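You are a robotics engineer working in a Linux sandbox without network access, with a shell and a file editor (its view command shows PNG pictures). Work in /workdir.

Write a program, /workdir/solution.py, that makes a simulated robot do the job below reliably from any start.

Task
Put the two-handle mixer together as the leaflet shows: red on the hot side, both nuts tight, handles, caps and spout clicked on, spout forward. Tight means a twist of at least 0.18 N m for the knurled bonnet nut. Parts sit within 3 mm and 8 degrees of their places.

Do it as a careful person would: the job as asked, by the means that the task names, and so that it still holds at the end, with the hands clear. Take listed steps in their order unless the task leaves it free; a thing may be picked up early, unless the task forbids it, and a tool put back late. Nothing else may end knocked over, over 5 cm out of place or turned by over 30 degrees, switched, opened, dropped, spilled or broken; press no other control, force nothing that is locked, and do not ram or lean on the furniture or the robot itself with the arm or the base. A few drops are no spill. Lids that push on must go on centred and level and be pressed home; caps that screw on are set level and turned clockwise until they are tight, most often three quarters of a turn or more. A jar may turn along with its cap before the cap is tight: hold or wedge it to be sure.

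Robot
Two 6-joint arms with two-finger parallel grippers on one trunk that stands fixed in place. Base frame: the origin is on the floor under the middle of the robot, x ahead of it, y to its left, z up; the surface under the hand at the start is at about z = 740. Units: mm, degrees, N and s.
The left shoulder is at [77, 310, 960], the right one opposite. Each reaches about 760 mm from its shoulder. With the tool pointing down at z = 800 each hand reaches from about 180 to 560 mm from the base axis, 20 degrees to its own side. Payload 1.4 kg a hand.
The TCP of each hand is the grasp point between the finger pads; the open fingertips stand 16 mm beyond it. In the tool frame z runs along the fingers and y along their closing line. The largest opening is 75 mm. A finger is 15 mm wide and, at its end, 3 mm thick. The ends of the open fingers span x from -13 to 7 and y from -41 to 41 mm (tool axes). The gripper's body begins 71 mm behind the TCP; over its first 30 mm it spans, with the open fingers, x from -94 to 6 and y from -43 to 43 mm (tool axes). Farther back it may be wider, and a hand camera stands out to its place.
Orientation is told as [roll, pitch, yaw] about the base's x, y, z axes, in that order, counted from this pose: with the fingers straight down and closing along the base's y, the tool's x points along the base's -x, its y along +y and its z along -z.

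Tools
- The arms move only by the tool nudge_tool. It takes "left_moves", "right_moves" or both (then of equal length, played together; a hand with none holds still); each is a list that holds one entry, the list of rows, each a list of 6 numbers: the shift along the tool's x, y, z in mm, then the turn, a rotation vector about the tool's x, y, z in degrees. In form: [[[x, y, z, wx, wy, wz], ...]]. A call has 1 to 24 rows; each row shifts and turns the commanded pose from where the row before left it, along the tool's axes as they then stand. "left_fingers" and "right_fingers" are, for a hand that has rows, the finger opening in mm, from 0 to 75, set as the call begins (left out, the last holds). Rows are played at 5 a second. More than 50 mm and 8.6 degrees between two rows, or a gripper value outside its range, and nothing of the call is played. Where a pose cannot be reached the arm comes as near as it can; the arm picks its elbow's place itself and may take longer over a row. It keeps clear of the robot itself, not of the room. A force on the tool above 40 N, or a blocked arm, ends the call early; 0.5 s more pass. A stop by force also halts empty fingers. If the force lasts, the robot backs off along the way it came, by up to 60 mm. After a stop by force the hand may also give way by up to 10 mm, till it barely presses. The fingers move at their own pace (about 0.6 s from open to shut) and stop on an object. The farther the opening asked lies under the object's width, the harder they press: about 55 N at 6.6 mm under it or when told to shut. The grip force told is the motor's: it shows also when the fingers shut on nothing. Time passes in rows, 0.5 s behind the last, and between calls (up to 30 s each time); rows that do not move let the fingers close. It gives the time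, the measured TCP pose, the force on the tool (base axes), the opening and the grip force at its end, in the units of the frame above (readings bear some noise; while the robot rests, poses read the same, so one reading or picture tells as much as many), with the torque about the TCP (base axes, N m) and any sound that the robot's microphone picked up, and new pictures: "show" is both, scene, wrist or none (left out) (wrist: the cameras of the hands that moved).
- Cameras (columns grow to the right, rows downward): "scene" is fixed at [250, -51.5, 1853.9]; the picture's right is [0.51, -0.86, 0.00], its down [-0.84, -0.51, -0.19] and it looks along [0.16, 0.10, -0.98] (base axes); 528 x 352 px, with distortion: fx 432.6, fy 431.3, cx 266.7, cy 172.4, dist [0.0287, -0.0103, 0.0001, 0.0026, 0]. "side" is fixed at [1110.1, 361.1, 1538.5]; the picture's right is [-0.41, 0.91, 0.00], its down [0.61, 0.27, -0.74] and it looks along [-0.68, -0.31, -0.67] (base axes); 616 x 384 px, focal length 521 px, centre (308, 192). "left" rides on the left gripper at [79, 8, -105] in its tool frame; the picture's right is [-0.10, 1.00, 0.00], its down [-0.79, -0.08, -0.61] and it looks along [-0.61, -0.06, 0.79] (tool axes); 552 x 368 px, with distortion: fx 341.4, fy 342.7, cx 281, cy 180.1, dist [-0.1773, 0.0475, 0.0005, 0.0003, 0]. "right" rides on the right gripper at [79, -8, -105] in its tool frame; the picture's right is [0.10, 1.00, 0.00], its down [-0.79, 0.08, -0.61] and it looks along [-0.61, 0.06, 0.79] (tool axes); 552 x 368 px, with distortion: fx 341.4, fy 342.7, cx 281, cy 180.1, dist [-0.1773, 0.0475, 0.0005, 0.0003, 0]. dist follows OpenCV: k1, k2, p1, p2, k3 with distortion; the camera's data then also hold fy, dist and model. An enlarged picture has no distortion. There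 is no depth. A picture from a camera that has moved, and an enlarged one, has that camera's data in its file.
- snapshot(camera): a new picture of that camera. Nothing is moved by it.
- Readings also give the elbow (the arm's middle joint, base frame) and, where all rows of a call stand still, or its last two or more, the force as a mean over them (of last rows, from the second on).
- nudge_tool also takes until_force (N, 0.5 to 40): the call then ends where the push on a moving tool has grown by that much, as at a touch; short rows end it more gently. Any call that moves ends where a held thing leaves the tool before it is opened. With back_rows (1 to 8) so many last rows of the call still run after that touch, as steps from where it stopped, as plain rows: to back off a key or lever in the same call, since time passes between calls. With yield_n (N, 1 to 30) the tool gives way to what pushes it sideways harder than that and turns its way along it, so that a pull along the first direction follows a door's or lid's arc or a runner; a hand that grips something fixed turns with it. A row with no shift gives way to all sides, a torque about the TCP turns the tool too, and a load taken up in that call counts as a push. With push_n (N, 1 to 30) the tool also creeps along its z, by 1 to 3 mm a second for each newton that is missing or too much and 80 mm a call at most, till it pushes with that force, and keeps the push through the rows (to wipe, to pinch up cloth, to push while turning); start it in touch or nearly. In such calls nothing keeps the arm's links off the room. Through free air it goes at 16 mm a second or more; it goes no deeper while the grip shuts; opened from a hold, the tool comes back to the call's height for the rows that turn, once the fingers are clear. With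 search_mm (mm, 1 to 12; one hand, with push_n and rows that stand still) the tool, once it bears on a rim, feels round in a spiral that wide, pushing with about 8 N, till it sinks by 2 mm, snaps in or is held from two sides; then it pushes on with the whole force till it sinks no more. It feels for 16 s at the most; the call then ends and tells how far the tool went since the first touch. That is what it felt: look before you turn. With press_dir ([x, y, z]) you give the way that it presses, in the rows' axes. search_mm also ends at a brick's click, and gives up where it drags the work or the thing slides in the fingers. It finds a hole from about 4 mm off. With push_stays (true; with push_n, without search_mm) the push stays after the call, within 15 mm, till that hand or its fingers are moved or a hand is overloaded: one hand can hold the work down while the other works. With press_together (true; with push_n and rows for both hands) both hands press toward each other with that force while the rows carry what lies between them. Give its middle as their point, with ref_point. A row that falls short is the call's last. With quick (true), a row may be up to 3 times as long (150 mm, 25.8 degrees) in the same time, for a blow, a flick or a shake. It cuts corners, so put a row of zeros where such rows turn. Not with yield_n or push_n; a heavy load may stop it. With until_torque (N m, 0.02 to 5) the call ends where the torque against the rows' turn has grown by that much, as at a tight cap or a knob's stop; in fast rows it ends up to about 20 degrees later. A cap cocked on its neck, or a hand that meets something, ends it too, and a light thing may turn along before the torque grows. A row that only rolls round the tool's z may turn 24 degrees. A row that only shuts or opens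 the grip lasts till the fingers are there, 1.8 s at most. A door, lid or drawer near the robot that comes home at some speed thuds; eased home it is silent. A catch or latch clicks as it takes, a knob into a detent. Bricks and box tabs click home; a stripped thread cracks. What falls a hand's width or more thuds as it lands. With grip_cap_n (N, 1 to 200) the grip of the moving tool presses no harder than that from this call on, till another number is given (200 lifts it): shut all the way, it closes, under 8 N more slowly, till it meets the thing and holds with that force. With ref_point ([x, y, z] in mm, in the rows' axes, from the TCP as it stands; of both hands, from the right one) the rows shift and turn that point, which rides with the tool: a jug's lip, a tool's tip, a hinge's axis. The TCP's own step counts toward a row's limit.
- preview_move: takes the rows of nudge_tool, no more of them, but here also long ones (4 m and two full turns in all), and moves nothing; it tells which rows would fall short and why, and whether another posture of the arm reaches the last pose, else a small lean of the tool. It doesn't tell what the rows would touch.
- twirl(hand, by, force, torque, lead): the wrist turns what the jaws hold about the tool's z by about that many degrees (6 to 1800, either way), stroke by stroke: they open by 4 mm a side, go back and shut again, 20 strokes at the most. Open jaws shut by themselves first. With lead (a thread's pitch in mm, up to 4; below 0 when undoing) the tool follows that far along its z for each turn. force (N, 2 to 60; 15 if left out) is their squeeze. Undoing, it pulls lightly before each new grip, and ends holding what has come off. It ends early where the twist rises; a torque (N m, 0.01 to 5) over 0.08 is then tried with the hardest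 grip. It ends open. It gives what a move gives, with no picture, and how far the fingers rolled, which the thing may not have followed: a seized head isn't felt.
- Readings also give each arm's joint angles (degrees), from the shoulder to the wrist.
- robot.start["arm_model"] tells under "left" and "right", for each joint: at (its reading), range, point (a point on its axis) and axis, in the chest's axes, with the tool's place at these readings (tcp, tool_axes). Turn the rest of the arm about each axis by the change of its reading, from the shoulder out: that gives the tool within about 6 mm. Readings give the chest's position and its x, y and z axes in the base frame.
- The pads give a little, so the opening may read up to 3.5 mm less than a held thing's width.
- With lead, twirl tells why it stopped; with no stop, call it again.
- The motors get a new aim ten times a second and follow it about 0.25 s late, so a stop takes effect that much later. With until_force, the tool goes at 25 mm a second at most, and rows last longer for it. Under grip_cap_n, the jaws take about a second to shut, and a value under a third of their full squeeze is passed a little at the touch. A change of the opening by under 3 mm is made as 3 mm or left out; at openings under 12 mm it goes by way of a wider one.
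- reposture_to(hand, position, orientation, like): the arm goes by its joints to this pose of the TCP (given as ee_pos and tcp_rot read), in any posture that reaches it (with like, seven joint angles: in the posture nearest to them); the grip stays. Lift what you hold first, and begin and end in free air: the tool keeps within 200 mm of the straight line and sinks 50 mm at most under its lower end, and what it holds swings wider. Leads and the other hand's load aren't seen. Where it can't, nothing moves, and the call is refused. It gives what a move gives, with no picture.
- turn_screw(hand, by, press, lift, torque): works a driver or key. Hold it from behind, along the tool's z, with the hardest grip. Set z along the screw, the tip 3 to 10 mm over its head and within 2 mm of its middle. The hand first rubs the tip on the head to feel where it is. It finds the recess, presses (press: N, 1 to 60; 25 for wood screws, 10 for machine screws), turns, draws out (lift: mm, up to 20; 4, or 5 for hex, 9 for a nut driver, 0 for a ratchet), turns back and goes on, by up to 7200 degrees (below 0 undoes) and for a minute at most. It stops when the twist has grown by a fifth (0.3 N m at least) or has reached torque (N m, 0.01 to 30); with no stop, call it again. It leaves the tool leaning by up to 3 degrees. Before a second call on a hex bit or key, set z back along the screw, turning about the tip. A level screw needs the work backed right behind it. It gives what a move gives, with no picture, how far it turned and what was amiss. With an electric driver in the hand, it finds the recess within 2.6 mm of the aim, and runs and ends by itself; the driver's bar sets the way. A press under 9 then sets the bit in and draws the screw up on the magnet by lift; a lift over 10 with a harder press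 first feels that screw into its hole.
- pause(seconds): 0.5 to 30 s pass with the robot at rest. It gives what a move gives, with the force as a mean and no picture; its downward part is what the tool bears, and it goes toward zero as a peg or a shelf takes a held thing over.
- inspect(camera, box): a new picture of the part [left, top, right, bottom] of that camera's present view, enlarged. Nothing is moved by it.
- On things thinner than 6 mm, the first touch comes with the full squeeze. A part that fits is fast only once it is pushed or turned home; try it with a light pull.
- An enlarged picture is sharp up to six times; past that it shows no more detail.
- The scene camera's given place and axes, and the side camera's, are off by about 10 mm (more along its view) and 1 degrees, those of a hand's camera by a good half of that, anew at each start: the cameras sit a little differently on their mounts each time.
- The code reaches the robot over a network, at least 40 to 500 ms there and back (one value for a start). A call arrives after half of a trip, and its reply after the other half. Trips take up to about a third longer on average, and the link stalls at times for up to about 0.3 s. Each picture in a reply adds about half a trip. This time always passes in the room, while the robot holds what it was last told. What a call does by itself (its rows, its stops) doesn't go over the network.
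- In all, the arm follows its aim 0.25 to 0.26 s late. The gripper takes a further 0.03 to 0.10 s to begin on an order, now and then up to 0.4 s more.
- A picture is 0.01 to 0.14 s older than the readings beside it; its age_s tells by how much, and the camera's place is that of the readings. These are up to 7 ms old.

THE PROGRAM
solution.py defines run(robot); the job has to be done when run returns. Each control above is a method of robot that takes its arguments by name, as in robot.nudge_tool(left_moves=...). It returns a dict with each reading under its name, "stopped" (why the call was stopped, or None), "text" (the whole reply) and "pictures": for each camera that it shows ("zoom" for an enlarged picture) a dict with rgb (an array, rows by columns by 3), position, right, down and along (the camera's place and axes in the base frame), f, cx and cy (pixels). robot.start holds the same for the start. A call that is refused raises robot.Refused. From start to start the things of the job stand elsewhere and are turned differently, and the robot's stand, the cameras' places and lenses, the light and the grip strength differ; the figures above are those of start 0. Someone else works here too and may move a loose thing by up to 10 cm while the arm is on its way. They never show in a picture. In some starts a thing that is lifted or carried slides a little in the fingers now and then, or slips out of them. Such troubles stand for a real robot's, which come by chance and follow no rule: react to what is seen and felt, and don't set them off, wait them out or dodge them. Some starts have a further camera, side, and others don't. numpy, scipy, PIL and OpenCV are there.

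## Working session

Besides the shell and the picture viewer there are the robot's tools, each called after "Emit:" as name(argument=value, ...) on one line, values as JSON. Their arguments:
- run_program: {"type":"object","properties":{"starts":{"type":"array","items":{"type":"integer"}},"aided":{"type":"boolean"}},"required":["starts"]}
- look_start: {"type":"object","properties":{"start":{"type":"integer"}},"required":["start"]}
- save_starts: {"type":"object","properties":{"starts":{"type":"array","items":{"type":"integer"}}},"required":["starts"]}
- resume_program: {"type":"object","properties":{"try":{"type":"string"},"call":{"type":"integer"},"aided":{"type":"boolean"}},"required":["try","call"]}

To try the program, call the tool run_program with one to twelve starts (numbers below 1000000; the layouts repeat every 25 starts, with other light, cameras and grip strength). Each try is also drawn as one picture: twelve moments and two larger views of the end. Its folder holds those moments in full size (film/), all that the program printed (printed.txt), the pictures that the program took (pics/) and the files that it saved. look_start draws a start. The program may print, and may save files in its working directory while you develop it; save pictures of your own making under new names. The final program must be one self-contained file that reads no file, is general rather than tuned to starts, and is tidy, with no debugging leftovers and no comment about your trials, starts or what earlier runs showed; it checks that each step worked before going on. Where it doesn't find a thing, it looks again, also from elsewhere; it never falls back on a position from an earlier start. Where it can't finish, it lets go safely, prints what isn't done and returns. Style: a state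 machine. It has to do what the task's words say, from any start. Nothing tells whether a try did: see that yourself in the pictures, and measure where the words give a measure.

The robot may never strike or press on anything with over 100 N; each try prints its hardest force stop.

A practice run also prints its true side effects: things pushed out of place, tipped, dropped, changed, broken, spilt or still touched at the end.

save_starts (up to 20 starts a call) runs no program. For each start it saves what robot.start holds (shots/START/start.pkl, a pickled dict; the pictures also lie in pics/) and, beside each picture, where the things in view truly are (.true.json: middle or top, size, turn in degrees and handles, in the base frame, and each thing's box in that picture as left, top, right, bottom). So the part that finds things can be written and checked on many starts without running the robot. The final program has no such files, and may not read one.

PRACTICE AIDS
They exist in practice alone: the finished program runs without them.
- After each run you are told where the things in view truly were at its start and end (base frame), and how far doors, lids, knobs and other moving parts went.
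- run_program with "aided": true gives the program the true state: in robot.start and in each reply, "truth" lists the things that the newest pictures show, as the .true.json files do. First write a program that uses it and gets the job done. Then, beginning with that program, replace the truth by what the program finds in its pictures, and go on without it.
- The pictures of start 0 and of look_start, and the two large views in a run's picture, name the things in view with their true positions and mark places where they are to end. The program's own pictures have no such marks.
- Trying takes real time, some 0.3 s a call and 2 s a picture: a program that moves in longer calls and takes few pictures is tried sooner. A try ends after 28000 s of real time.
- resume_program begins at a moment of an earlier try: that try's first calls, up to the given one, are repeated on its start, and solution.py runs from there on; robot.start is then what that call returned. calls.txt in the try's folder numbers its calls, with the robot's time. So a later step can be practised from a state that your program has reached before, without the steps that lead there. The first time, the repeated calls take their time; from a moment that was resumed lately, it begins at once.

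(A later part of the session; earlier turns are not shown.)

```bash
cd /workdir; cat src/a_geometry.py src/b_shapes.py
```

```text
"""Puts the two-handle mixer together in the order of its leaflet.

The arms are soft and their readings are degrees off, so the work goes by sight: edge models of
the parts are fitted to the pictures, and one Kalman filter holds the arms' errors, the cameras'
mounts and the places of all things. The body is first drawn near and turned to face the robot,
where both hands can work on it from above. Units: mm, degrees, N, N m.
"""
import itertools
import math
from collections import Counter, defaultdict
from contextlib import suppress
from dataclasses import dataclass
from functools import cache, cached_property, partial

import cv2
import numpy as np
from scipy.spatial import ConvexHull
from scipy.spatial.transform import Rotation

TABLE = 740.0
SIDES = {"left": 1, "right": -1}
UPRIGHT = 30.0    # the tilt up to which a part counts as standing


# ---------------------------------------------------------------- geometry

DOWN = np.diag([-1.0, 1.0, -1.0])
UP = np.array([0.0, 0.0, 1.0])


def rot(vector):
    x, y, z = np.radians(vector)
    angle = math.sqrt(x * x + y * y + z * z) + 1e-12
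    K = np.array([[0, -z, y], [z, 0, -x], [-y, x, 0]]) / angle
    return np.eye(3) + math.sin(angle) * K + (1 - math.cos(angle)) * K @ K


def rotvec(R):
    return np.degrees(Rotation.from_matrix(R).as_rotvec())


def pose(R, place):
    T = np.eye(4)
    T[:3, :3], T[:3, 3] = R, place
    return T


def shift(x=0.0, y=0.0, z=0.0):
    return pose(np.eye(3), (x, y, z))


def flat(x, y, z, yaw=0.0):
    return pose(rot((0, 0, yaw)), (x, y, z))


def twist(v):
    return pose(rot(v[3:]), v[:3])


def untwist(T):
    return np.r_[T[:3, 3], rotvec(T[:3, :3])]


def inverse(T):
    return pose(T[:3, :3].T, -T[:3, :3].T @ T[:3, 3])


def apply(T, points):
    return np.asarray(points, float) @ T[:3, :3].T + T[:3, 3]


def length(v):
    return np.linalg.norm(v, axis=-1)


def unit(v):
    return v / np.maximum(length(v)[..., None], 1e-9)


def wrap(angle):
    return (angle + 180) % 360 - 180


def bearing(v):
    return math.degrees(math.atan2(v[1], v[0]))


def tilt(T):
    return math.degrees(math.acos(np.clip(T[2, 2], -1, 1)))


def aim(yaw, lean):
    """A hand's orientation: fingers down, tipped forward by lean, and turned to face yaw."""
    return rot((0, 0, yaw)) @ rot((0, -lean, 0)) @ DOWN


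def between(A, B, step, turn):
    """The poses on the straight way from A to B, without A."""
    move = untwist(inverse(A) @ B)
    count = math.ceil(max(length(move[:3]) / step, length(move[3:]) / turn, 1e-6))
    return [A @ twist(move * (i + 1) / count) for i in range(count)]


class Linkage:
    """One arm's joints as its motors read them."""

    REST = np.array([0, 0, 90, 90, 90, 0.0])
    LOW = np.array([-148, -88, 2, -88, 2, -118.0])
    HIGH = np.array([173, 118, 175, 88, 178, 118.0])
    STIFFNESS = np.radians([80, 80, 80, 10, 10, 10])
    MASSES = np.array([1.4, 1.0, 0.45, 0.4, 0.7])

    def __init__(self, side, height):
        self.side = side
        self.foot = np.array([60, 300 * side, height])
        self.pivots = self.foot + [[0, 0, 0], [20, 0, 0], [20, 0, 264], [265, 0, 324], [265, 0, 250], [265, 0, 250]]
        self.axes = np.array([[0, 0, -side], [0, 1, 0], [0, 1, 0], [0, 1, 0], [side, 0, 0], [0, 0, side]], float)
        self.tool = pose(DOWN, self.foot + [221, 0, 83.7])

    def forward(self, joints):
        """The tool's pose, and each joint's pivot and axis."""
        T, pivots, axes = np.eye(4), [], []
        for pivot, axis, angle in zip(self.pivots, self.axes, joints - self.REST):
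            pivots.append(apply(T, pivot))
            axes.append(T[:3, :3] @ axis)
            R = rot(axis * angle)
            T = T @ pose(R, pivot - R @ pivot)
        return T @ self.tool, np.array(pivots), np.array(axes)

    def solve(self, T):
        """The joints for a pose, and by how much (mm or degrees) they stay inside their limits."""
        R = T[:3, :3]
        wrist = T[:3, 3] - 166.3 * R[:, 2] - 44 * R[:, 0] - self.foot
        swing = bearing(wrist)
        local = rot((0, 0, -swing)) @ R
        sway = math.degrees(math.asin(np.clip(local[1, 2], -1, 1)))
        lean = math.degrees(math.atan2(local[0, 2], -local[2, 2]))
        out = math.hypot(*wrist[:2]) - 20 - 74 * math.sin(math.radians(lean))
        up = wrist[2] + 74 * math.cos(math.radians(lean))
        upper, fore = 264.0, math.hypot(245, 60)
        spare = upper + fore - math.hypot(out, up)
        span = np.clip(math.hypot(out, up), 20, upper + fore - 1e-6)
        elbow = math.degrees(math.acos((span**2 - upper**2 - fore**2) / (2 * upper * fore))) + bearing((245, 60))
        shoulder = 90 - bearing((out, up)) - math.degrees(math.acos((upper**2 + span**2 - fore**2) / (2 * upper * span)))
        roll = bearing(((rot((0, -lean, 0)) @ rot((sway, 0, 0))).T @ local @ DOWN)[:, 0])
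        joints = np.array([-self.side * swing, shoulder, elbow, 180 - lean - shoulder - elbow,
                           90 + self.side * sway, self.side * roll])
        return joints, min(spare, (joints - self.LOW).min(), (self.HIGH - joints).min())

    def weight(self, joints):
        """The torque that the arm's own weight puts on each joint."""
        T, pivots, axes = self.forward(joints)
        middles = np.array([pivots[1:3].mean(0), pivots[2:4].mean(0), pivots[3], pivots[4], apply(T, (-40, 0, -100))])
        moments = np.cross(middles - pivots[:, None], -9.81e-3 * self.MASSES[:, None] * UP)
        return (np.einsum("jkc,jc->jk", moments, axes) * np.triu(np.ones((6, 5)), -1)).sum(1)

    def jacobian(self, joints, point):
        """Joint torques for each unit of force at a point and of torque."""
        _, pivots, axes = self.forward(joints)
        return np.c_[np.cross(axes, point - pivots) / 1000, axes]


# ---------------------------------------------------------------- shapes


def box(low, high):
    return np.array([(x, y, z) for x in (low[0], high[0]) for y in (low[1], high[1]) for z in (low[2], high[2])], float)


def circle(radius, z=0.0, at=(0, 0), count=16):
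    angles = np.linspace(0, 2 * np.pi, count, endpoint=False)
    return np.c_[at[0] + radius * np.cos(angles), at[1] + radius * np.sin(angles), np.full(count, z)]


def rounded(x, y, radii, z):
    """The outline of a rectangle of half sizes x and y with round corners."""
    points = []
    for k, ((sx, sy), r) in enumerate(zip(((1, 1), (-1, 1), (-1, -1), (1, -1)), radii)):
        for angle in np.radians(np.linspace(0, 90, 7) + 90 * k):
            points.append((sx * (x - r) + r * math.cos(angle), sy * (y - r) + r * math.sin(angle), z))
    return points + points[:1]


class Shape:
    """A thing's edges, round sides and solids, in its own frame."""

    def __init__(self):
        self.edges = np.zeros((0, 7))    # point, direction, trust
        self.sides = np.zeros((0, 8))    # point on the axis, axis, radius, slope
        self.solids = []                 # bounding planes, and the profile of a turned solid
        self.faces = []                  # the triangles of the other solids

    def line(self, points, step=2.0, trust=1.0):
        points = np.array(points, float)
        for a, b in zip(points[:-1], points[1:]):
            count = math.ceil(length(b - a) / step - 1e-6)
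            u = (np.arange(count)[:, None] + 0.5) / max(count, 1)
            self.edges = np.r_[self.edges, np.c_[a + u * (b - a), np.tile([*unit(b - a), trust], (count, 1))]]
        return self

    def ring(self, radius, z, at=(0, 0), trust=1.0, frame=np.eye(4)):
        count = int(np.clip(radius * 4, 20, 56))
        points, along = circle(radius, z, at, count), np.cross(UP, circle(1, count=count))
        self.edges = np.r_[self.edges, np.c_[apply(frame, points), along @ frame[:3, :3].T, np.full(count, trust)]]
        return self

    def rings(self, *rings):
        """Rings round the z axis, each as radius, z and perhaps trust."""
        for radius, z, *trust in rings:
            self.ring(radius, z, (0, 0), *trust)
        return self

    def tube(self, a, b, first, last, step=2.0):
        a, b = np.array(a, float), np.array(b, float)
        count = math.ceil(length(b - a) / step)
        u = (np.arange(count)[:, None] + 0.5) / count
        self.sides = np.r_[self.sides, np.c_[a + u * (b - a), np.tile(unit(b - a), (count, 1)),
                                             first + u * (last - first), np.full(count, (last - first) / length(b - a))]]
        return self

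    def hull(self, points, profile=None, pad=0.0):
        hull = ConvexHull(points)
        self.solids.append((np.unique(hull.equations.round(4), axis=0) - (0, 0, 0, pad), profile))
        if profile is None:
            self.faces += list(points[hull.simplices])
        return self

    def turned(self, profile, bore=(0, 0), at=(0, 0), shown=True):
        """A solid of (radius, z) pairs from the bottom up; bore is its hole's radius and floor."""
        profile = np.array(profile, float)
        for (r0, z0), (r1, z1) in zip(profile[:-1], profile[1:]):
            if shown and z1 - z0 > 2.4:
                self.tube((*at, z0), (*at, z1), r0, r1, 1.5 if z1 - z0 < 30 else 3)
        r = profile[:, 0].max()
        return self.hull(box((at[0] - r, at[1] - r, profile[0, 1]), (at[0] + r, at[1] + r, profile[-1, 1])),
                         (np.array(at), profile, bore))

    @cached_property
    def skin(self):
        """Points all over the solids, about 4 mm apart."""
        points = []
        for a, b, c in self.faces:
            u = np.linspace(0, 1, math.ceil(max(length(b - a), length(c - a), length(c - b)) / 3) + 1)
            u, v = (each[np.add.outer(u, u) < 1.001][:, None] for each in np.meshgrid(u, u))
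            points.append(a + u * (b - a) + v * (c - a))
        if points:
            points = np.concatenate(points)
            points = [points[np.unique((points / 5).round(), axis=0, return_index=True)[1]]]
        for at, outer, (bore, _) in (profile for _, profile in self.solids if profile):
            outer = np.r_[outer, [(bore, outer[-1, 1])]]
            for a, b in zip(outer[:-1], outer[1:]):
                for radius, z in np.linspace(a, b, math.ceil(length(b - a) / 4), endpoint=False):
                    points.append(circle(radius, z, at, math.ceil(radius * 1.6)))
        return np.concatenate(points)

    @cached_property
    def ball(self):
        middle = (self.skin.min(0) + self.skin.max(0)) / 2
        return middle, length(self.skin - middle).max()

    def contour(self, eye):
        """Edge points, their directions and trust, with the round sides' outlines as seen from eye."""
        centre, axis, radius, slope = self.sides[:, :3], self.sides[:, 3:6], self.sides[:, 6:7], self.sides[:, 7:]
        height = ((eye - centre) * axis).sum(1, keepdims=True)
        toward = eye - centre - height * axis
        cos = np.clip((radius + slope * height) / (length(toward)[:, None] + 1e-9), -1, 1)
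        toward = unit(toward)
        lines = [self.edges]
        for sign in (1, -1):
            out = cos * toward + sign * np.sqrt(1 - cos * cos) * np.cross(axis, toward)
            lines.append(np.c_[centre + radius * out, unit(axis + slope * out), np.abs(cos) < 0.98])
        lines = np.concatenate(lines)
        return lines[:, :3], lines[:, 3:6], lines[:, 6]

    def hides(self, points, eye, inset=0.35):
        """Which points the solids, shrunk by inset, cover from eye."""
        rays, hidden = eye - points, np.zeros(len(points), bool)
        for planes, profile in self.solids:
            rate = rays @ planes[:, :3].T
            rate[np.abs(rate) < 1e-9] = 1e-9
            cross = -(points @ planes[:, :3].T + planes[:, 3] + inset) / rate
            enter, leave = np.where(rate < 0, cross, 0).max(1).clip(0), np.where(rate > 0, cross, 1).min(1)
            hit = np.nonzero((enter < leave) & ~hidden)[0]
            if profile is not None and len(hit):
                at, outer, (bore, floor) = profile
                steps = enter[hit, None] + (leave - enter)[hit, None] * np.linspace(0, 1, 40) ** 1.5
                way = points[hit, None] + rays[hit, None] * steps[..., None]
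                r, z = length(way[..., :2] - at), way[..., 2]
                wall = np.minimum(*(np.interp(z + d, outer[:, 1], outer[:, 0]) for d in (-inset, inset)))
                hit = hit[((r < wall - inset) & ((r > bore + inset) | (z < floor - inset) | (bore == 0))).any(1)]
            hidden[hit] = True
        return hidden

    def distance(self, points):
        """How far each point lies outside the solids (never more than it truly does)."""
        least = np.full(len(points), np.inf)
        for planes, profile in self.solids:
            if profile is None:
                gap = (points @ planes[:, :3].T + planes[:, 3]).max(1)
            else:
                at, outer, _ = profile
                beside = length(points[:, :2] - at)[:, None] - np.maximum(outer[:-1, 0], outer[1:, 0])
                beyond = np.maximum(points[:, 2:] - outer[1:, 1], outer[:-1, 1] - points[:, 2:])
                gap = (np.hypot(beside.clip(0), beyond.clip(0)) + np.maximum(beside, beyond).clip(None, 0)).min(1)
            least = np.minimum(least, gap)
        return least


WELLS = {"hot": (-76, 0), "cold": (76, 0)}
GUIDE = (0, 23)
STEPS = [f"{side} {kind}" for kind in ("seat", "cartridge", "nut", "bell", "handle", "cap") for side in WELLS] + ["spout", "rod"]
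TRAY_FLOOR = 3.7
SOCKETS = {"green": {"hot cartridge": (0, 75), "rod": (70, 75)},
           "teal": {"cold cartridge": (-5, 75), "spout": (65, 75)}}


def body_shape():
    shape = Shape().hull(box((-124.5, -54.5, 0), (124.5, 54.5, 35.5)))
    shape.line(rounded(124.8, 54.6, [0] * 4, 35.3), 8, 0.15)
    shape.line(rounded(105, 29.9, (12, 29.9, 29.9, 12), 49.5), 5, 0.15)
    shape.hull(np.array(rounded(105, 29.5, (12, 29, 29, 12), 38)[::3] + rounded(105, 29.5, (12, 29, 29, 12), 49.5)[::3]))
    for at in WELLS.values():
        x0, x1 = at[0] - 20.1, at[0] + 20.1
        shape.line([(x0, -50.4, 37.6), (x1, -50.4, 37.6), (x1, -35.1, 37.6), (x0, -35.1, 37.6), (x0, -50.4, 37.6)], 4)
        shape.line([(x0, -55.9, 12.9), (x1, -55.9, 12.9), (x1, -55.9, 27.4), (x0, -55.9, 27.4), (x0, -55.9, 12.9)], 5, 0.5)
        shape.turned([(11.8, 51), (11.8, 72), (12.2, 73), (12.2, 85)], (9, 55), at)
        shape.ring(8.5, 84, at).ring(11.3, 86, at).ring(11.8, 51, at, 0.3)
    shape.turned([(14.9, 51), (14.9, 75.5)], (9.5, 55)).ring(9.06, 75.5).ring(14, 76.5).ring(14.9, 51, trust=0.3)
    return shape.turned([(6.2, 51), (6.2, 72.5)], (4, 55), GUIDE).ring(6.2, 72.5, GUIDE).ring(4.3, 72.9, GUIDE)


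@cache
def tray_shape(colour):
    shape = Shape()
    shape.line(rounded(110, 120, [10] * 4, 0.5), 8, 0.3).line(rounded(109, 119, [9] * 4, 9), 8, 0.3)
    for sign in (-1, 1):
        shape.hull(box((-109, sign * 116, 0), (109, sign * 119.5, 9.5)))
        shape.hull(box((sign * 106, -119, 0), (sign * 109.5, 119, 9.5)))
    for name, at in SOCKETS[colour].items():
        radius, top = {"rod": (5.5, 28), "spout": (12.3, 26)}.get(name, (11.5, 11))
        shape.turned([(radius, TRAY_FLOOR), (radius, top)], (radius - 2.5, TRAY_FLOOR), at, shown=False)
    return shape


def spout_shape():
    shape = Shape().turned([(8.9, 0), (8.9, 25), (15.05, 25), (15.05, 32.2), (11.9, 35.1), (8.1, 35.1), (8.1, 68.6)])
    shape.rings((15.05, 25), (15.05, 32.2), (8.4, 0, 0.3), *((8.9, z, 0.3) for z in (6.2, 8.2, 14.2, 16.2)))
    frames = [shift(y=-35.9, z=68.6) @ twist((0, 0, 0, angle, 0, 0)) @ shift(y=35.9) for angle in np.linspace(0, 167, 13)]
    for a, b in zip(frames[:-1], frames[1:]):
        shape.tube(a[:3, 3], b[:3, 3], 8.1, 8.1, 4)
    for a, b in zip(frames[:-2:2], frames[2::2]):
        shape.hull(np.r_[apply(a, circle(7.9, count=8)), apply(b, circle(7.9, count=8))])
    end = frames[-1] @ twist((0, 0, -0.7, -1.2, 0, 0))
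    shape.tube(end[:3, 3], apply(end, (0, 0, 13.8)), 10.25, 10.25).ring(10.25, 0, frame=end).ring(10.25, 13.8, frame=end)
    return shape.hull(apply(end, np.r_[circle(10.2, count=10), circle(10.2, 13.8, count=10)]))


FINGER = ([(6, 0, 16), (6, 2.8, 16), (-5.7, 0, 16), (-5.7, 2, 16), (6, 0, -11), (6, 7.6, -11), (-29, 1, -11)],
          [(6, 0, -11), (6, 7.6, -11), (-29, 1, -11), (6, 2, -75), (6, 28, -75), (6, 28, -58), (-80, 4, -75), (-75, 4, -58)])


@cache
def finger_shape(gap):
    """The fingers as their own camera sees them."""
    shape = Shape()
    for sign in (-1, 1):
        def finger(*points):
            return (np.array(points) + (0, gap / 2, 0)) * (1, sign, 1)
        shape.line(finger((6, 3, 15), (6, 7.6, -11.2), (6, 22.2, -46.4)), 3)
        shape.line(finger((6, 2.4, 16), (6, 0, 16)), 0.6)
        shape.line(finger((5, 0, 16), (-5.7, 0, 16), (-23.8, 0.3, -5), (-50, 2.3, -33)), 2.5)
        shape.hull(finger(*FINGER[0])).hull(finger(*FINGER[1]))
    return shape.hull(box((-94, -43, -101), (6, 43, -68)))


@cache
def hand_shape(gap, side):
    """The room that a hand and its camera need."""
    shape = Shape()
    for sign in (-1, 1):
        for pad, points in zip((0, 2), FINGER):
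            shape.hull((np.array(points) + (0, gap / 2, 0)) * (1, sign, 1), pad=pad)
    shape.hull(box((-94, -43, -101), (6, 43, -68)), pad=6).hull(box((-94, -45, -200), (20, 45, -101)), pad=6)
    return shape.hull(box((20, 8 * side - 15, -130), (100, 8 * side + 15, -95)), pad=6)


BODY = body_shape()
SHAPES = {
    "seat": Shape().turned([(8.1, 0), (8.1, 9.3), (7.5, 10)], (3.2, 0)).rings((7.7, 9.7), (8, 0.5), (3.2, 10, 0.3)),
    "cartridge": Shape()
    .turned([(8.2, 0), (8.2, 23.4), (11.45, 23.4), (11.45, 27.2), (5.75, 27.2), (5.75, 46.2), (3.95, 46.2), (3.95, 61.5)])
    .rings((8.1, 1.2), (8.2, 15.85), (8.2, 17.7), (11.45, 23.4), (11.3, 27.2), (5.75, 27.6, 0.3), (3.95, 46.8), (3.05, 61.5)),
    "nut": Shape().turned([(16.25, 0), (16.25, 16.2), (15.65, 16.9)], (6.5, 0))
    .rings((15.65, 16.9), (6.55, 16.9), (16.25, 0.5, 0.3), (13.7, 0), (12.2, 0.3, 0.3)),
    "bell": Shape().turned([(24.9, 0), (20.9, 45.4), (18.2, 48.85)], (6.6, 0))
    .rings((18.2, 48.85), (6.6, 48.85), (20.9, 45.4, 0.3), (24.85, 0.6, 0.3), (19.3, 0)),
    "handle": Shape()
    .turned([(11.6, 0), (11.6, 8.2), (21.6, 8.2), (21.6, 17.3), (20.35, 17.3), (20.35, 24.1), (21.6, 24.1), (21.6, 30.3), (21.25, 30.9)],
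            (8.45, 23.9))
    .rings((21.25, 30.9), (9.7, 30.9), (8.45, 23.9), (20.35, 17.3), (21.6, 24.1, 0.3), (21.6, 8.2, 0.3), (11.6, 0.4, 0.3), (4.2, 0.3, 0.3)),
    "cap": Shape().turned([(8.2, 0), (8.2, 7), (10.9, 7), (10.9, 14.45), (9.45, 16.05)])
    .rings((10.9, 7), (10.9, 14.45), (9.45, 16.05, 0.3), (8.1, 1, 0.3)),
    "spout": spout_shape(),
    "rod": Shape().turned([(2.35, 0), (2.35, 80.7), (6.8, 85), (6.8, 98.1), (4.95, 100)])
    .rings((2.3, 0.2), (6.8, 85, 0.5), (6.8, 98.1), (4.95, 100)),
}
```

```bash
cd /workdir; cat src/c_vision.py src/d_belief.py src/e_arm.py
```

```text
# ---------------------------------------------------------------- fitting shapes to pictures


def sample(image, pixels):
    pixels = pixels.astype(np.float32)
    return cv2.remap(image, pixels[..., 0], pixels[..., 1], cv2.INTER_LINEAR)


def edge_grain(image):
    """The way the edges run at each pixel, as cosine and sine of twice their angle."""
    gx, gy = (cv2.Sobel(image, cv2.CV_32F, *order, scale=1 / 8) for order in ((1, 0), (0, 1)))
    xx, yy, xy = (gx * gx).sum(2), (gy * gy).sum(2), (gx * gy).sum(2)
    peak = cv2.dilate(xx + yy, np.ones((3, 3))) + 25
    return np.dstack([(xx - yy) / peak, 2 * xy / peak])


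class Picture:
    def __init__(self, data, camera):
        self.camera = camera
        self.image = cv2.GaussianBlur(np.asarray(data["rgb"], np.float32), (0, 0), 0.7)
        self.size = np.array(self.image.shape[1::-1])
        self.focal = np.array([data["f"], data.get("fy", data["f"])])
        self.centre = np.array([data["cx"], data["cy"]])
        self.lens = np.array(data.get("dist", np.zeros(5)), float)
        self.grains = {}

    def project(self, points):
        """The pixels of points given in the camera's frame."""
        ray = points[..., :2] / np.maximum(points[..., 2:], 1.0)
        ray = ray / np.maximum(1, length(ray)[..., None] / 1.5)
        x, y = ray[..., 0], ray[..., 1]
        r2, (k1, k2, p1, p2, _) = x * x + y * y, self.lens
        scale = 1 + k1 * r2 + k2 * r2 * r2
        bent = np.stack([x * scale + 2 * p1 * x * y + p2 * (r2 + 2 * x * x),
                         y * scale + p1 * (r2 + 2 * y * y) + 2 * p2 * x * y], -1)
        return bent * self.focal + self.centre

    def shows(self, points, border=3):
        pixels = self.project(points)
        return (points[..., 2] > 20) & (pixels > border).all(-1) & (pixels < self.size - 1 - border).all(-1)

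    def grain(self, blur):
        if not self.grains:
            self.grains[0] = edge_grain(self.image)
        if blur not in self.grains:
            self.grains[blur] = cv2.GaussianBlur(self.grains[0], (0, 0), blur) * math.hypot(1, blur)
        return self.grains[blur]


class Outline:
    """What a picture should show of a shape at pose T (in the camera's frame), behind the blockers."""

    def __init__(self, picture, shape, T, blockers):
        eye = inverse(T)[:3, 3]
        points, along, trust = shape.contour(eye)
        seen = picture.shows(apply(T, points)) & (trust > 0)
        seen[seen] = ~shape.hides(points[seen], eye)
        for other, place in blockers:
            back = inverse(place)
            seen[seen] = ~other.hides(apply(back @ T, points[seen]), back[:3, 3], -0.4)
        self.points, self.trust = points[seen], trust[seen]
        spots = apply(T, self.points)
        self.pixels = picture.project(spots)
        way = unit(picture.project(apply(T, self.points + 0.1 * along[seen])) - self.pixels)
        self.normals = np.c_[-way[:, 1], way[:, 0]]
        self.grain = np.c_[self.normals[:, 0] ** 2 - self.normals[:, 1] ** 2, 2 * self.normals.prod(1)]
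        motions = np.concatenate([np.tile(np.eye(3), (len(spots), 1, 1)), np.radians(np.cross(np.eye(3), self.points[:, None]))], 1)
        self.flow = (picture.project(spots[:, None] + 0.01 * motions @ T[:3, :3].T) - self.pixels[:, None]) * 100
        self.enough = len(spots) >= 14

    def agreement(self, picture, count):
        """How well the picture's edges run along the outline, which gains nothing by shrinking below count points."""
        if not self.enough:
            return 0.0
        return float((sample(picture.grain(0), self.pixels[None])[0] * self.grain).sum() / max(len(self.points), 0.9 * count))


@dataclass
class Fit:
    T: np.ndarray          # the thing in the camera's frame
    weight: np.ndarray     # how firmly the edges fix each small motion of it
    pull: np.ndarray       # which way they would still draw it
    score: float

    def doubt(self, shape, picture):
        """The errors that tenths of a millimetre in the shape's sizes cause, mostly in distance and in tilt toward the camera."""
        middle, radius = shape.ball
        sight = middle - inverse(self.T)[:3, 3]
        axes = np.linalg.svd(sight[None])[2][1:] * 0.6 / radius
        errors = np.r_[[[*(0.2 * sight / radius), 0, 0, 0]], np.c_[np.cross(middle, axes), np.degrees(axes)]]
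        return errors.T @ errors + np.eye(6) * max(0.08, 0.25 * length(sight) / picture.focal[0]) ** 2


def refine(picture, shape, T, expected, firmness, blockers, count):
    """Draws a pose onto the nearest edges, held by the expected pose, in which count edge points show."""
    for reach in (3, 2, 2):
        outline = Outline(picture, shape, T, blockers)
        if not outline.enough:
            return Fit(T, np.zeros((6, 6)), np.zeros(6), 0.0)
        steps = np.arange(-reach - 1, reach + 1.1, 0.5)
        colours = sample(picture.image, outline.pixels[:, None] + outline.normals[:, None] * steps[:, None])
        change = length(colours[:, 2:] - colours[:, :-2])
        before, here, after = change[:, :-2], change[:, 1:-1], change[:, 2:]
        offsets = steps[2:-2] + 0.25 * (before - after) / np.minimum(before - 2 * here + after, -1e-3)
        strength = ((here >= before) & (here > after)) * here**3 / (here**2 + 64) / (here.max(1, keepdims=True) + 1e-3)
        A = np.einsum("nkc,nc->nk", outline.flow, outline.normals)
        move, rows, home = np.zeros(6), np.arange(len(A)), untwist(inverse(T) @ expected)
        for width in (0.6 * reach, 0.4 * reach, 0.3 * reach, 0.5):
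            weights = strength / (1 + ((offsets - (A @ move)[:, None]) / width) ** 2) ** 2
            best = weights.argmax(1)
            weights = weights[rows, best] * outline.trust
            weight, pull = A.T @ (A * weights[:, None]), A.T @ (weights * offsets[rows, best])
            move = np.linalg.solve(weight + firmness, pull + firmness @ home)
        T = T @ twist(move)
    return Fit(T, weight, pull - weight @ move, Outline(picture, shape, T, blockers).agreement(picture, count))


def locate(picture, shape, expected, spread, blockers=(), count=1200):
    """The pose that best explains the picture's edges, searched within the covariance spread."""
    outline = Outline(picture, shape, expected, blockers)
    if not outline.enough:
        return Fit(expected, np.zeros((6, 6)), np.zeros(6), 0.0)
    rng, firmness = np.random.default_rng(0), np.linalg.inv(spread)
    some = rng.permutation(len(outline.points))[:220]
    points, grain = outline.points[some].astype(np.float32), outline.grain[some].astype(np.float32)
    root = np.linalg.cholesky(spread)
    flow = np.swapaxes(outline.flow[some], 1, 2).reshape(-1, 6) @ root
    values, axes = np.linalg.eigh(flow.T @ flow / len(some))
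    pixels, root = np.sqrt(np.maximum(values, 1e-9)), root @ axes
    guesses, span = np.r_[np.zeros((1, 6)), rng.normal(size=(count, 6)) * 1.2], pixels.max() / 4
    while True:
        moves = guesses @ root.T
        turns = expected[:3, :3] @ Rotation.from_rotvec(np.radians(moves[:, 3:])).as_matrix()
        spots = points @ np.swapaxes(turns, 1, 2).astype(np.float32) + apply(expected, moves[:, :3])[:, None].astype(np.float32)
        blur = max(b for b in (0, 1, 2, 3, 4, 6) if b <= span * 0.8)
        scores = (sample(picture.grain(blur), picture.project(spots)) * grain).sum(2).mean(1) - 0.004 * (guesses**2).sum(1)
        best = []
        for i in np.argsort(-scores)[:300]:
            if len(best) < 24 and (not best or length((guesses[best] - guesses[i]) * pixels).min() > max(span * 0.7, 1.5)):
                best.append(i)
        guesses = guesses[best]
        if span < 1:
            break
        parents = guesses[(rng.random(count) ** 2 * len(best)).astype(int)]
        guesses = np.r_[guesses, parents + rng.normal(size=(count, 6)) * np.minimum(span / pixels, 0.6)]
        span *= 0.6

    def worth(fit):
        off = untwist(inverse(expected) @ fit.T)
        return fit.score - 0.004 * off @ firmness @ off

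    starts = [expected] + [expected @ twist(root @ guess) for guess in guesses[:3]]
    return max((refine(picture, shape, T, expected, firmness, blockers, len(outline.points)) for T in starts), key=worth)


# ---------------------------------------------------------------- what is known, and how well


def about(point, sigmas, axes=np.eye(3)):
    """The covariance of a pose that errs by sigmas at some point of it, along and about some axes."""
    lever = np.kron(np.eye(2), axes)
    lever[:3, 3:] = np.radians(np.cross(np.eye(3), point)) @ axes
    return lever @ np.diag(np.square(sigmas)) @ lever.T


class Belief:
    """A Kalman filter over the small errors of all frames."""

    def __init__(self):
        self.mean, self.cov = np.zeros(0), np.zeros((0, 0))

    def add(self, sigmas):
        slots = np.arange(len(sigmas)) + len(self.mean)
        self.mean, self.cov = np.r_[self.mean, np.zeros(len(sigmas))], np.pad(self.cov, (0, len(sigmas)))
        self.loosen(slots, sigmas)
        return slots

    def loosen(self, slots, errors):
        """Adds errors, given as standard deviations or as a covariance."""
        self.cov[np.ix_(slots, slots)] += errors if np.ndim(errors) == 2 else np.diag(np.square(errors))

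    def save(self):
        return self.mean.copy(), self.cov.copy()

    def restore(self, saved):
        self.mean, self.cov = saved[0].copy(), saved[1].copy()

    def fade(self, slots, keep, sigmas):
        """Lets errors be partly forgotten and drawn anew."""
        self.mean[slots] *= keep
        self.cov[slots] *= np.reshape(keep, (-1, 1))
        self.cov[:, slots] *= keep
        self.loosen(slots, np.sqrt(1 - np.square(keep)) * sigmas)

    def relation(self, a, b, state=None):
        """Frame b as seen from frame a (None: the room), and how that changes with the state."""
        state = self.mean if state is None else state
        A, B = np.eye(4) if a is None else a.at(state), b.at(state)
        T = inverse(A) @ B
        slope = np.zeros((6, len(state)))
        of_a, of_b = set() if a is None else a.depends(), b.depends()
        for slot in of_a ^ of_b:
            nudged = state.copy()
            nudged[slot] += 0.01
            D = inverse(T) @ (inverse(a.at(nudged)) @ B if slot in of_a else inverse(A) @ b.at(nudged))
            slope[:, slot] = np.r_[D[:3, 3], np.degrees([D[2, 1] - D[1, 2], D[0, 2] - D[2, 0], D[1, 0] - D[0, 1]]) / 2] * 100
        return T, slope

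    def spread(self, a, b):
        T, slope = self.relation(a, b)
        return T, slope @ self.cov @ slope.T

    def surprise(self, a, b, fit, doubt):
        """The squared distance, in standard deviations, of a fit from what was believed."""
        T, spread = self.spread(a, b)
        spread = spread + doubt
        pull = fit.pull - fit.weight @ untwist(inverse(fit.T) @ T)
        move = np.linalg.solve(fit.weight + np.linalg.inv(spread), pull)
        return float(move @ np.linalg.solve(spread, move))

    def update(self, a, b, fit, doubt):
        soften = np.linalg.inv(np.eye(6) + fit.weight @ doubt)
        weight, pull, state = soften @ fit.weight, soften @ fit.pull, self.mean
        for _ in range(4):
            T, slope = self.relation(a, b, state)
            off = untwist(inverse(fit.T) @ T) - slope @ (state - self.mean)
            gain = self.cov @ slope.T @ np.linalg.inv(np.eye(6) + weight @ slope @ self.cov @ slope.T)
            last, state = state, self.mean + gain @ (pull - weight @ off)
            if np.abs(state - last).max() < 0.5:
                break
        self.mean = state
        self.cov = self.cov - gain @ weight @ slope @ self.cov
        self.cov = (self.cov + self.cov.T) / 2


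class Frame:
    """A pose that rides on a parent frame (None: the room), with six errors in the belief."""

    def __init__(self, belief, parent, base, sigmas):
        self.belief, self.parent, self.base = belief, parent, base
        self.slots = belief.add(sigmas)

    def at(self, state):
        local = self.base @ twist(state[self.slots])
        return local if self.parent is None else self.parent.at(state) @ local

    def depends(self):
        return set(self.slots) | (set() if self.parent is None else self.parent.depends())

    @property
    def T(self):
        return self.at(self.belief.mean)

    @property
    def local(self):
        return self.base @ twist(self.belief.mean[self.slots])

    def put(self, parent, base, errors):
        """Forgets the old pose."""
        self.parent, self.base = parent, base
        self.belief.fade(self.slots, np.zeros(6), np.zeros(6))
        self.loosen(errors)

    def loosen(self, errors):
        self.belief.loosen(self.slots, errors)

    def hand_over(self, parent, sigmas):
        """Makes the frame ride on another parent from where it is now."""
        belief = self.belief
        self.base, slope = belief.relation(parent, self)
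        change = np.eye(len(belief.mean))
        change[self.slots] = slope
        self.parent, belief.mean[self.slots], belief.cov = parent, 0, change @ belief.cov @ change.T
        self.loosen(sigmas)


class Thing(Frame):
    def __init__(self, belief, name, shape, base, sigmas):
        super().__init__(belief, None, base, sigmas)
        self.name, self.shape = name, shape

    @property
    def skin(self):
        return apply(self.T, self.shape.skin)

    def slid(self, size):
        """The errors of a thing that may have slid over the table; one that lies may also have rolled round."""
        T = self.T
        return about(self.shape.ball[0], [size, size, 0, 0, 0, size * (tilt(T) > UPRIGHT)], T[:3, :3].T)

# ---------------------------------------------------------------- the robot


class Link:
    """Calls the robot and keeps its latest readings."""

    def __init__(self, robot):
        self.robot, self.readings, self.arms, self.heard = robot, dict(robot.start), [], ""

    def __call__(self, tool, **arguments):
        reply = getattr(self.robot, tool)(**arguments)
        self.readings.update(reply)
        self.heard += f" {reply['heard']}" if reply.get("heard") else ""
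        for arm in self.arms:
            arm.read()
        return reply

    def wait(self):
        """Waits till both arms have come to rest."""
        for _ in range(4):
            before = [arm.reading[:3, 3] for arm in self.arms]
            self("pause", seconds=0.5)
            if all(length(arm.reading[:3, 3] - place) < 0.35 for arm, place in zip(self.arms, before)):
                return


class Camera(Frame):
    def __init__(self, link, belief, name, arm, sigmas):
        data = link.readings["pictures"][name]
        U, _, V = np.linalg.svd(np.c_[data["right"], data["down"], data["along"]])
        T = pose(U @ V, data["position"])
        super().__init__(belief, arm, T if arm is None else inverse(arm.reading) @ T, sigmas)
        self.link, self.name, self.first = link, name, Picture(data, self)

    def picture(self, reply=None):
        """The picture that came with a reply, or else a new one."""
        if not reply or self.name not in reply.get("pictures", {}):
            reply = self.link("snapshot", camera=self.name)
        return Picture(reply["pictures"][self.name], self)

    def enlarged(self, corner, size):
        corner = np.clip(corner, 0, self.first.size - size)
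        reply = self.link("inspect", camera=self.name, box=[int(v) for v in (*corner, *(corner + size))])
        return Picture(reply["pictures"]["zoom"], self)

    def close_up(self, points, margin=12):
        """An enlarged picture of what lies round some points of the room."""
        pixels, whole = self.first.project(apply(inverse(self.T), points)), self.first.size
        size = whole * np.clip(((np.ptp(pixels, axis=0) + 2 * margin) / whole).max(), 0.17, 0.9)
        return self.enlarged((pixels.min(0) + pixels.max(0) - size) / 2, size)


class Arm:
    """An arm that is told true poses; the belief turns them into what its motors must read."""

    SAG = np.array([0, 0.05, 0.18, 0.45, 1.1, 0])         # degrees for each N m
    PLAY = np.array([0.04, 0.06, 0.08, 0.2, 0.2, 0.3])

    def __init__(self, link, belief, name):
        self.link, self.belief, self.name, self.side = link, belief, name, SIDES[name]
        self.linkage = Linkage(self.side, link.readings["chest position"][2])
        self.offsets = belief.add([1, 1, 1, 2, 2, 3])
        self.sag = belief.add([0, 0.04, 0.1, 0.25, 0.4, 0])
        self.stand = belief.add([8, 8, 6])
        self.play = belief.add(self.PLAY)
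        self.joints, self.lag, self.adrift = None, np.zeros(6), False
        self.read()
        self.command = self.reading
        self.camera = Camera(link, belief, name, self, [4, 4, 9, 0.4, 0.4, 0.4])
        link.arms.append(self)

    def value(self, key):
        return np.array(self.link.readings[f"{self.name}_{key}"], float)

    def read(self):
        self.reading = pose(Rotation.from_euler("xyz", self.value("tcp_rot"), degrees=True).as_matrix() @ DOWN, self.value("ee_pos"))
        joints = self.linkage.solve(self.reading)[0]
        if self.joints is not None:
            self.belief.fade(self.play, np.exp(-np.abs(joints - self.joints).max() / 25) * np.ones(6), self.PLAY)
        self.joints, self.load = joints, self.linkage.weight(joints)
        self.gap = float(self.value("finger_gap"))

    def bend(self, state, load):
        return state[self.offsets] + state[self.play] + (self.SAG + state[self.sag]) * load

    def at(self, state):
        return shift(*state[self.stand]) @ self.linkage.forward(self.joints + self.bend(state, self.load))[0]

    def depends(self):
        return {*self.offsets, *self.sag[1:5], *self.stand, *self.play}

    @property
    def T(self):
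        return self.at(self.belief.mean)

    def joints_for(self, T):
        joints = self.linkage.solve(shift(*-self.belief.mean[self.stand]) @ T)[0]
        return joints - self.bend(self.belief.mean, self.linkage.weight(joints))

    def room(self, T):
        """By how much a true pose stays within reach."""
        joints, room = self.linkage.solve(shift(*-self.belief.mean[self.stand]) @ T)
        joints = joints - self.belief.mean[self.offsets]
        return min(room, (joints - Linkage.LOW).min(), (Linkage.HIGH - joints).min())

    def facing(self, place):
        return bearing(np.asarray(place)[:2] - self.linkage.foot[:2])

    def command_for(self, T, push=None, point=None):
        """The command under which the hand stays at T while it exerts push (force, torque) at point."""
        joints = self.joints_for(T) + self.lag
        if push is not None:
            torques = self.linkage.jacobian(joints, T[:3, 3] if point is None else point) @ push
            joints = joints + torques * (1 / Linkage.STIFFNESS + self.SAG)
        return self.linkage.forward(joints)[0]

    def drive(self, commands, fingers=None, show=None, **options):
        """Plays commands, one a row. Gives the last reply; its "stopped" tells of any early end."""
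        for first in range(0, len(commands), 24):
            chunk = commands[first:first + 24]
            rows = [untwist(inverse(a) @ b).round(4).tolist() for a, b in zip([self.command] + chunk, chunk)]
            arguments = {f"{self.name}_moves": [rows], **options}
            if fingers is not None:
                arguments[f"{self.name}_fingers"] = float(np.clip(fingers, 0, 75))
            if show and first + 24 >= len(commands):
                arguments["show"] = show
            reply = self.link("nudge_tool", **arguments)
            self.command = chunk[-1]
            if not reply["stopped"] and "out of reach" in reply["text"]:
                reply["stopped"] = "out of reach"
            if reply["stopped"]:
                self.command, self.lag, self.adrift = self.reading, np.zeros(6), True
                break
        return reply

    def anchor(self):
        """Rows count from the commanded pose, which a stop leaves only roughly known. This sets it anew, in free air."""
        self.command, self.adrift = self.reading, False
        self.link("reposture_to", hand=self.name, position=self.value("ee_pos").tolist(),
                  orientation=self.value("tcp_rot").tolist(), like=self.value("joint angles").tolist())

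    def swing(self, A, B):
        """Some poses on the way from A to B along which all joints turn evenly, and so stay inside their limits."""
        stand = shift(*self.belief.mean[self.stand])
        a, b = (self.linkage.solve(inverse(stand) @ T)[0] for T in (A, B))
        return [stand @ self.linkage.forward(joints)[0] for joints in np.linspace(a, b, int(np.abs(b - a).max() / 20) + 2)[1:-1]] + [B]

    def move(self, *targets, step=25, turn=8, rest=0, push=None, point=None, **options):
        """Goes straight from pose to pose; a pose given twice is not cut short."""
        commands = [self.command]
        for T in targets:
            commands += between(commands[-1], self.command_for(T, push, point), step, turn)
        return self.drive(commands[1:] + [commands[-1]] * rest, **options)

    def stay(self, rows=3, **options):
        return self.drive([self.command] * rows, **options)

    def miss(self, T, point=(0, 0, 0)):
        """How far a point of the hand lies from where the pose T would put it."""
        return apply(self.T, point) - apply(T, point)

    def trim(self, T, point, gain):
        """Works off a small sideways miss with the wrist, which sticks less than the big joints."""
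        levers = 1000 * self.linkage.jacobian(self.joints, apply(self.reading, point))[3:5, :2]
        self.lag[3:5] -= gain * np.degrees(np.linalg.solve(levers.T, self.miss(T, point)[:2])).clip(-0.8, 0.8)

    def settle(self, T, point, across=0.5, upright=1.5, tries=8):
        """Works against the joints' friction till a point of the hand is where the pose T puts it."""
        for count in range(tries + 1):
            miss = self.miss(T, point)
            if length(miss[:2]) < across and abs(miss[2]) < upright or count == tries:
                dbg('settle', count, miss.round(1), self.lag.round(1))
                return miss
            if length(miss[:2]) < 3 and abs(miss[2]) < upright:
                self.trim(T, point, 0.9)
            else:
                self.lag = np.clip(self.lag + 0.7 * (self.joints_for(T) - self.joints), -2.5, 2.5)
            self.move(T, step=3, rest=1)
```

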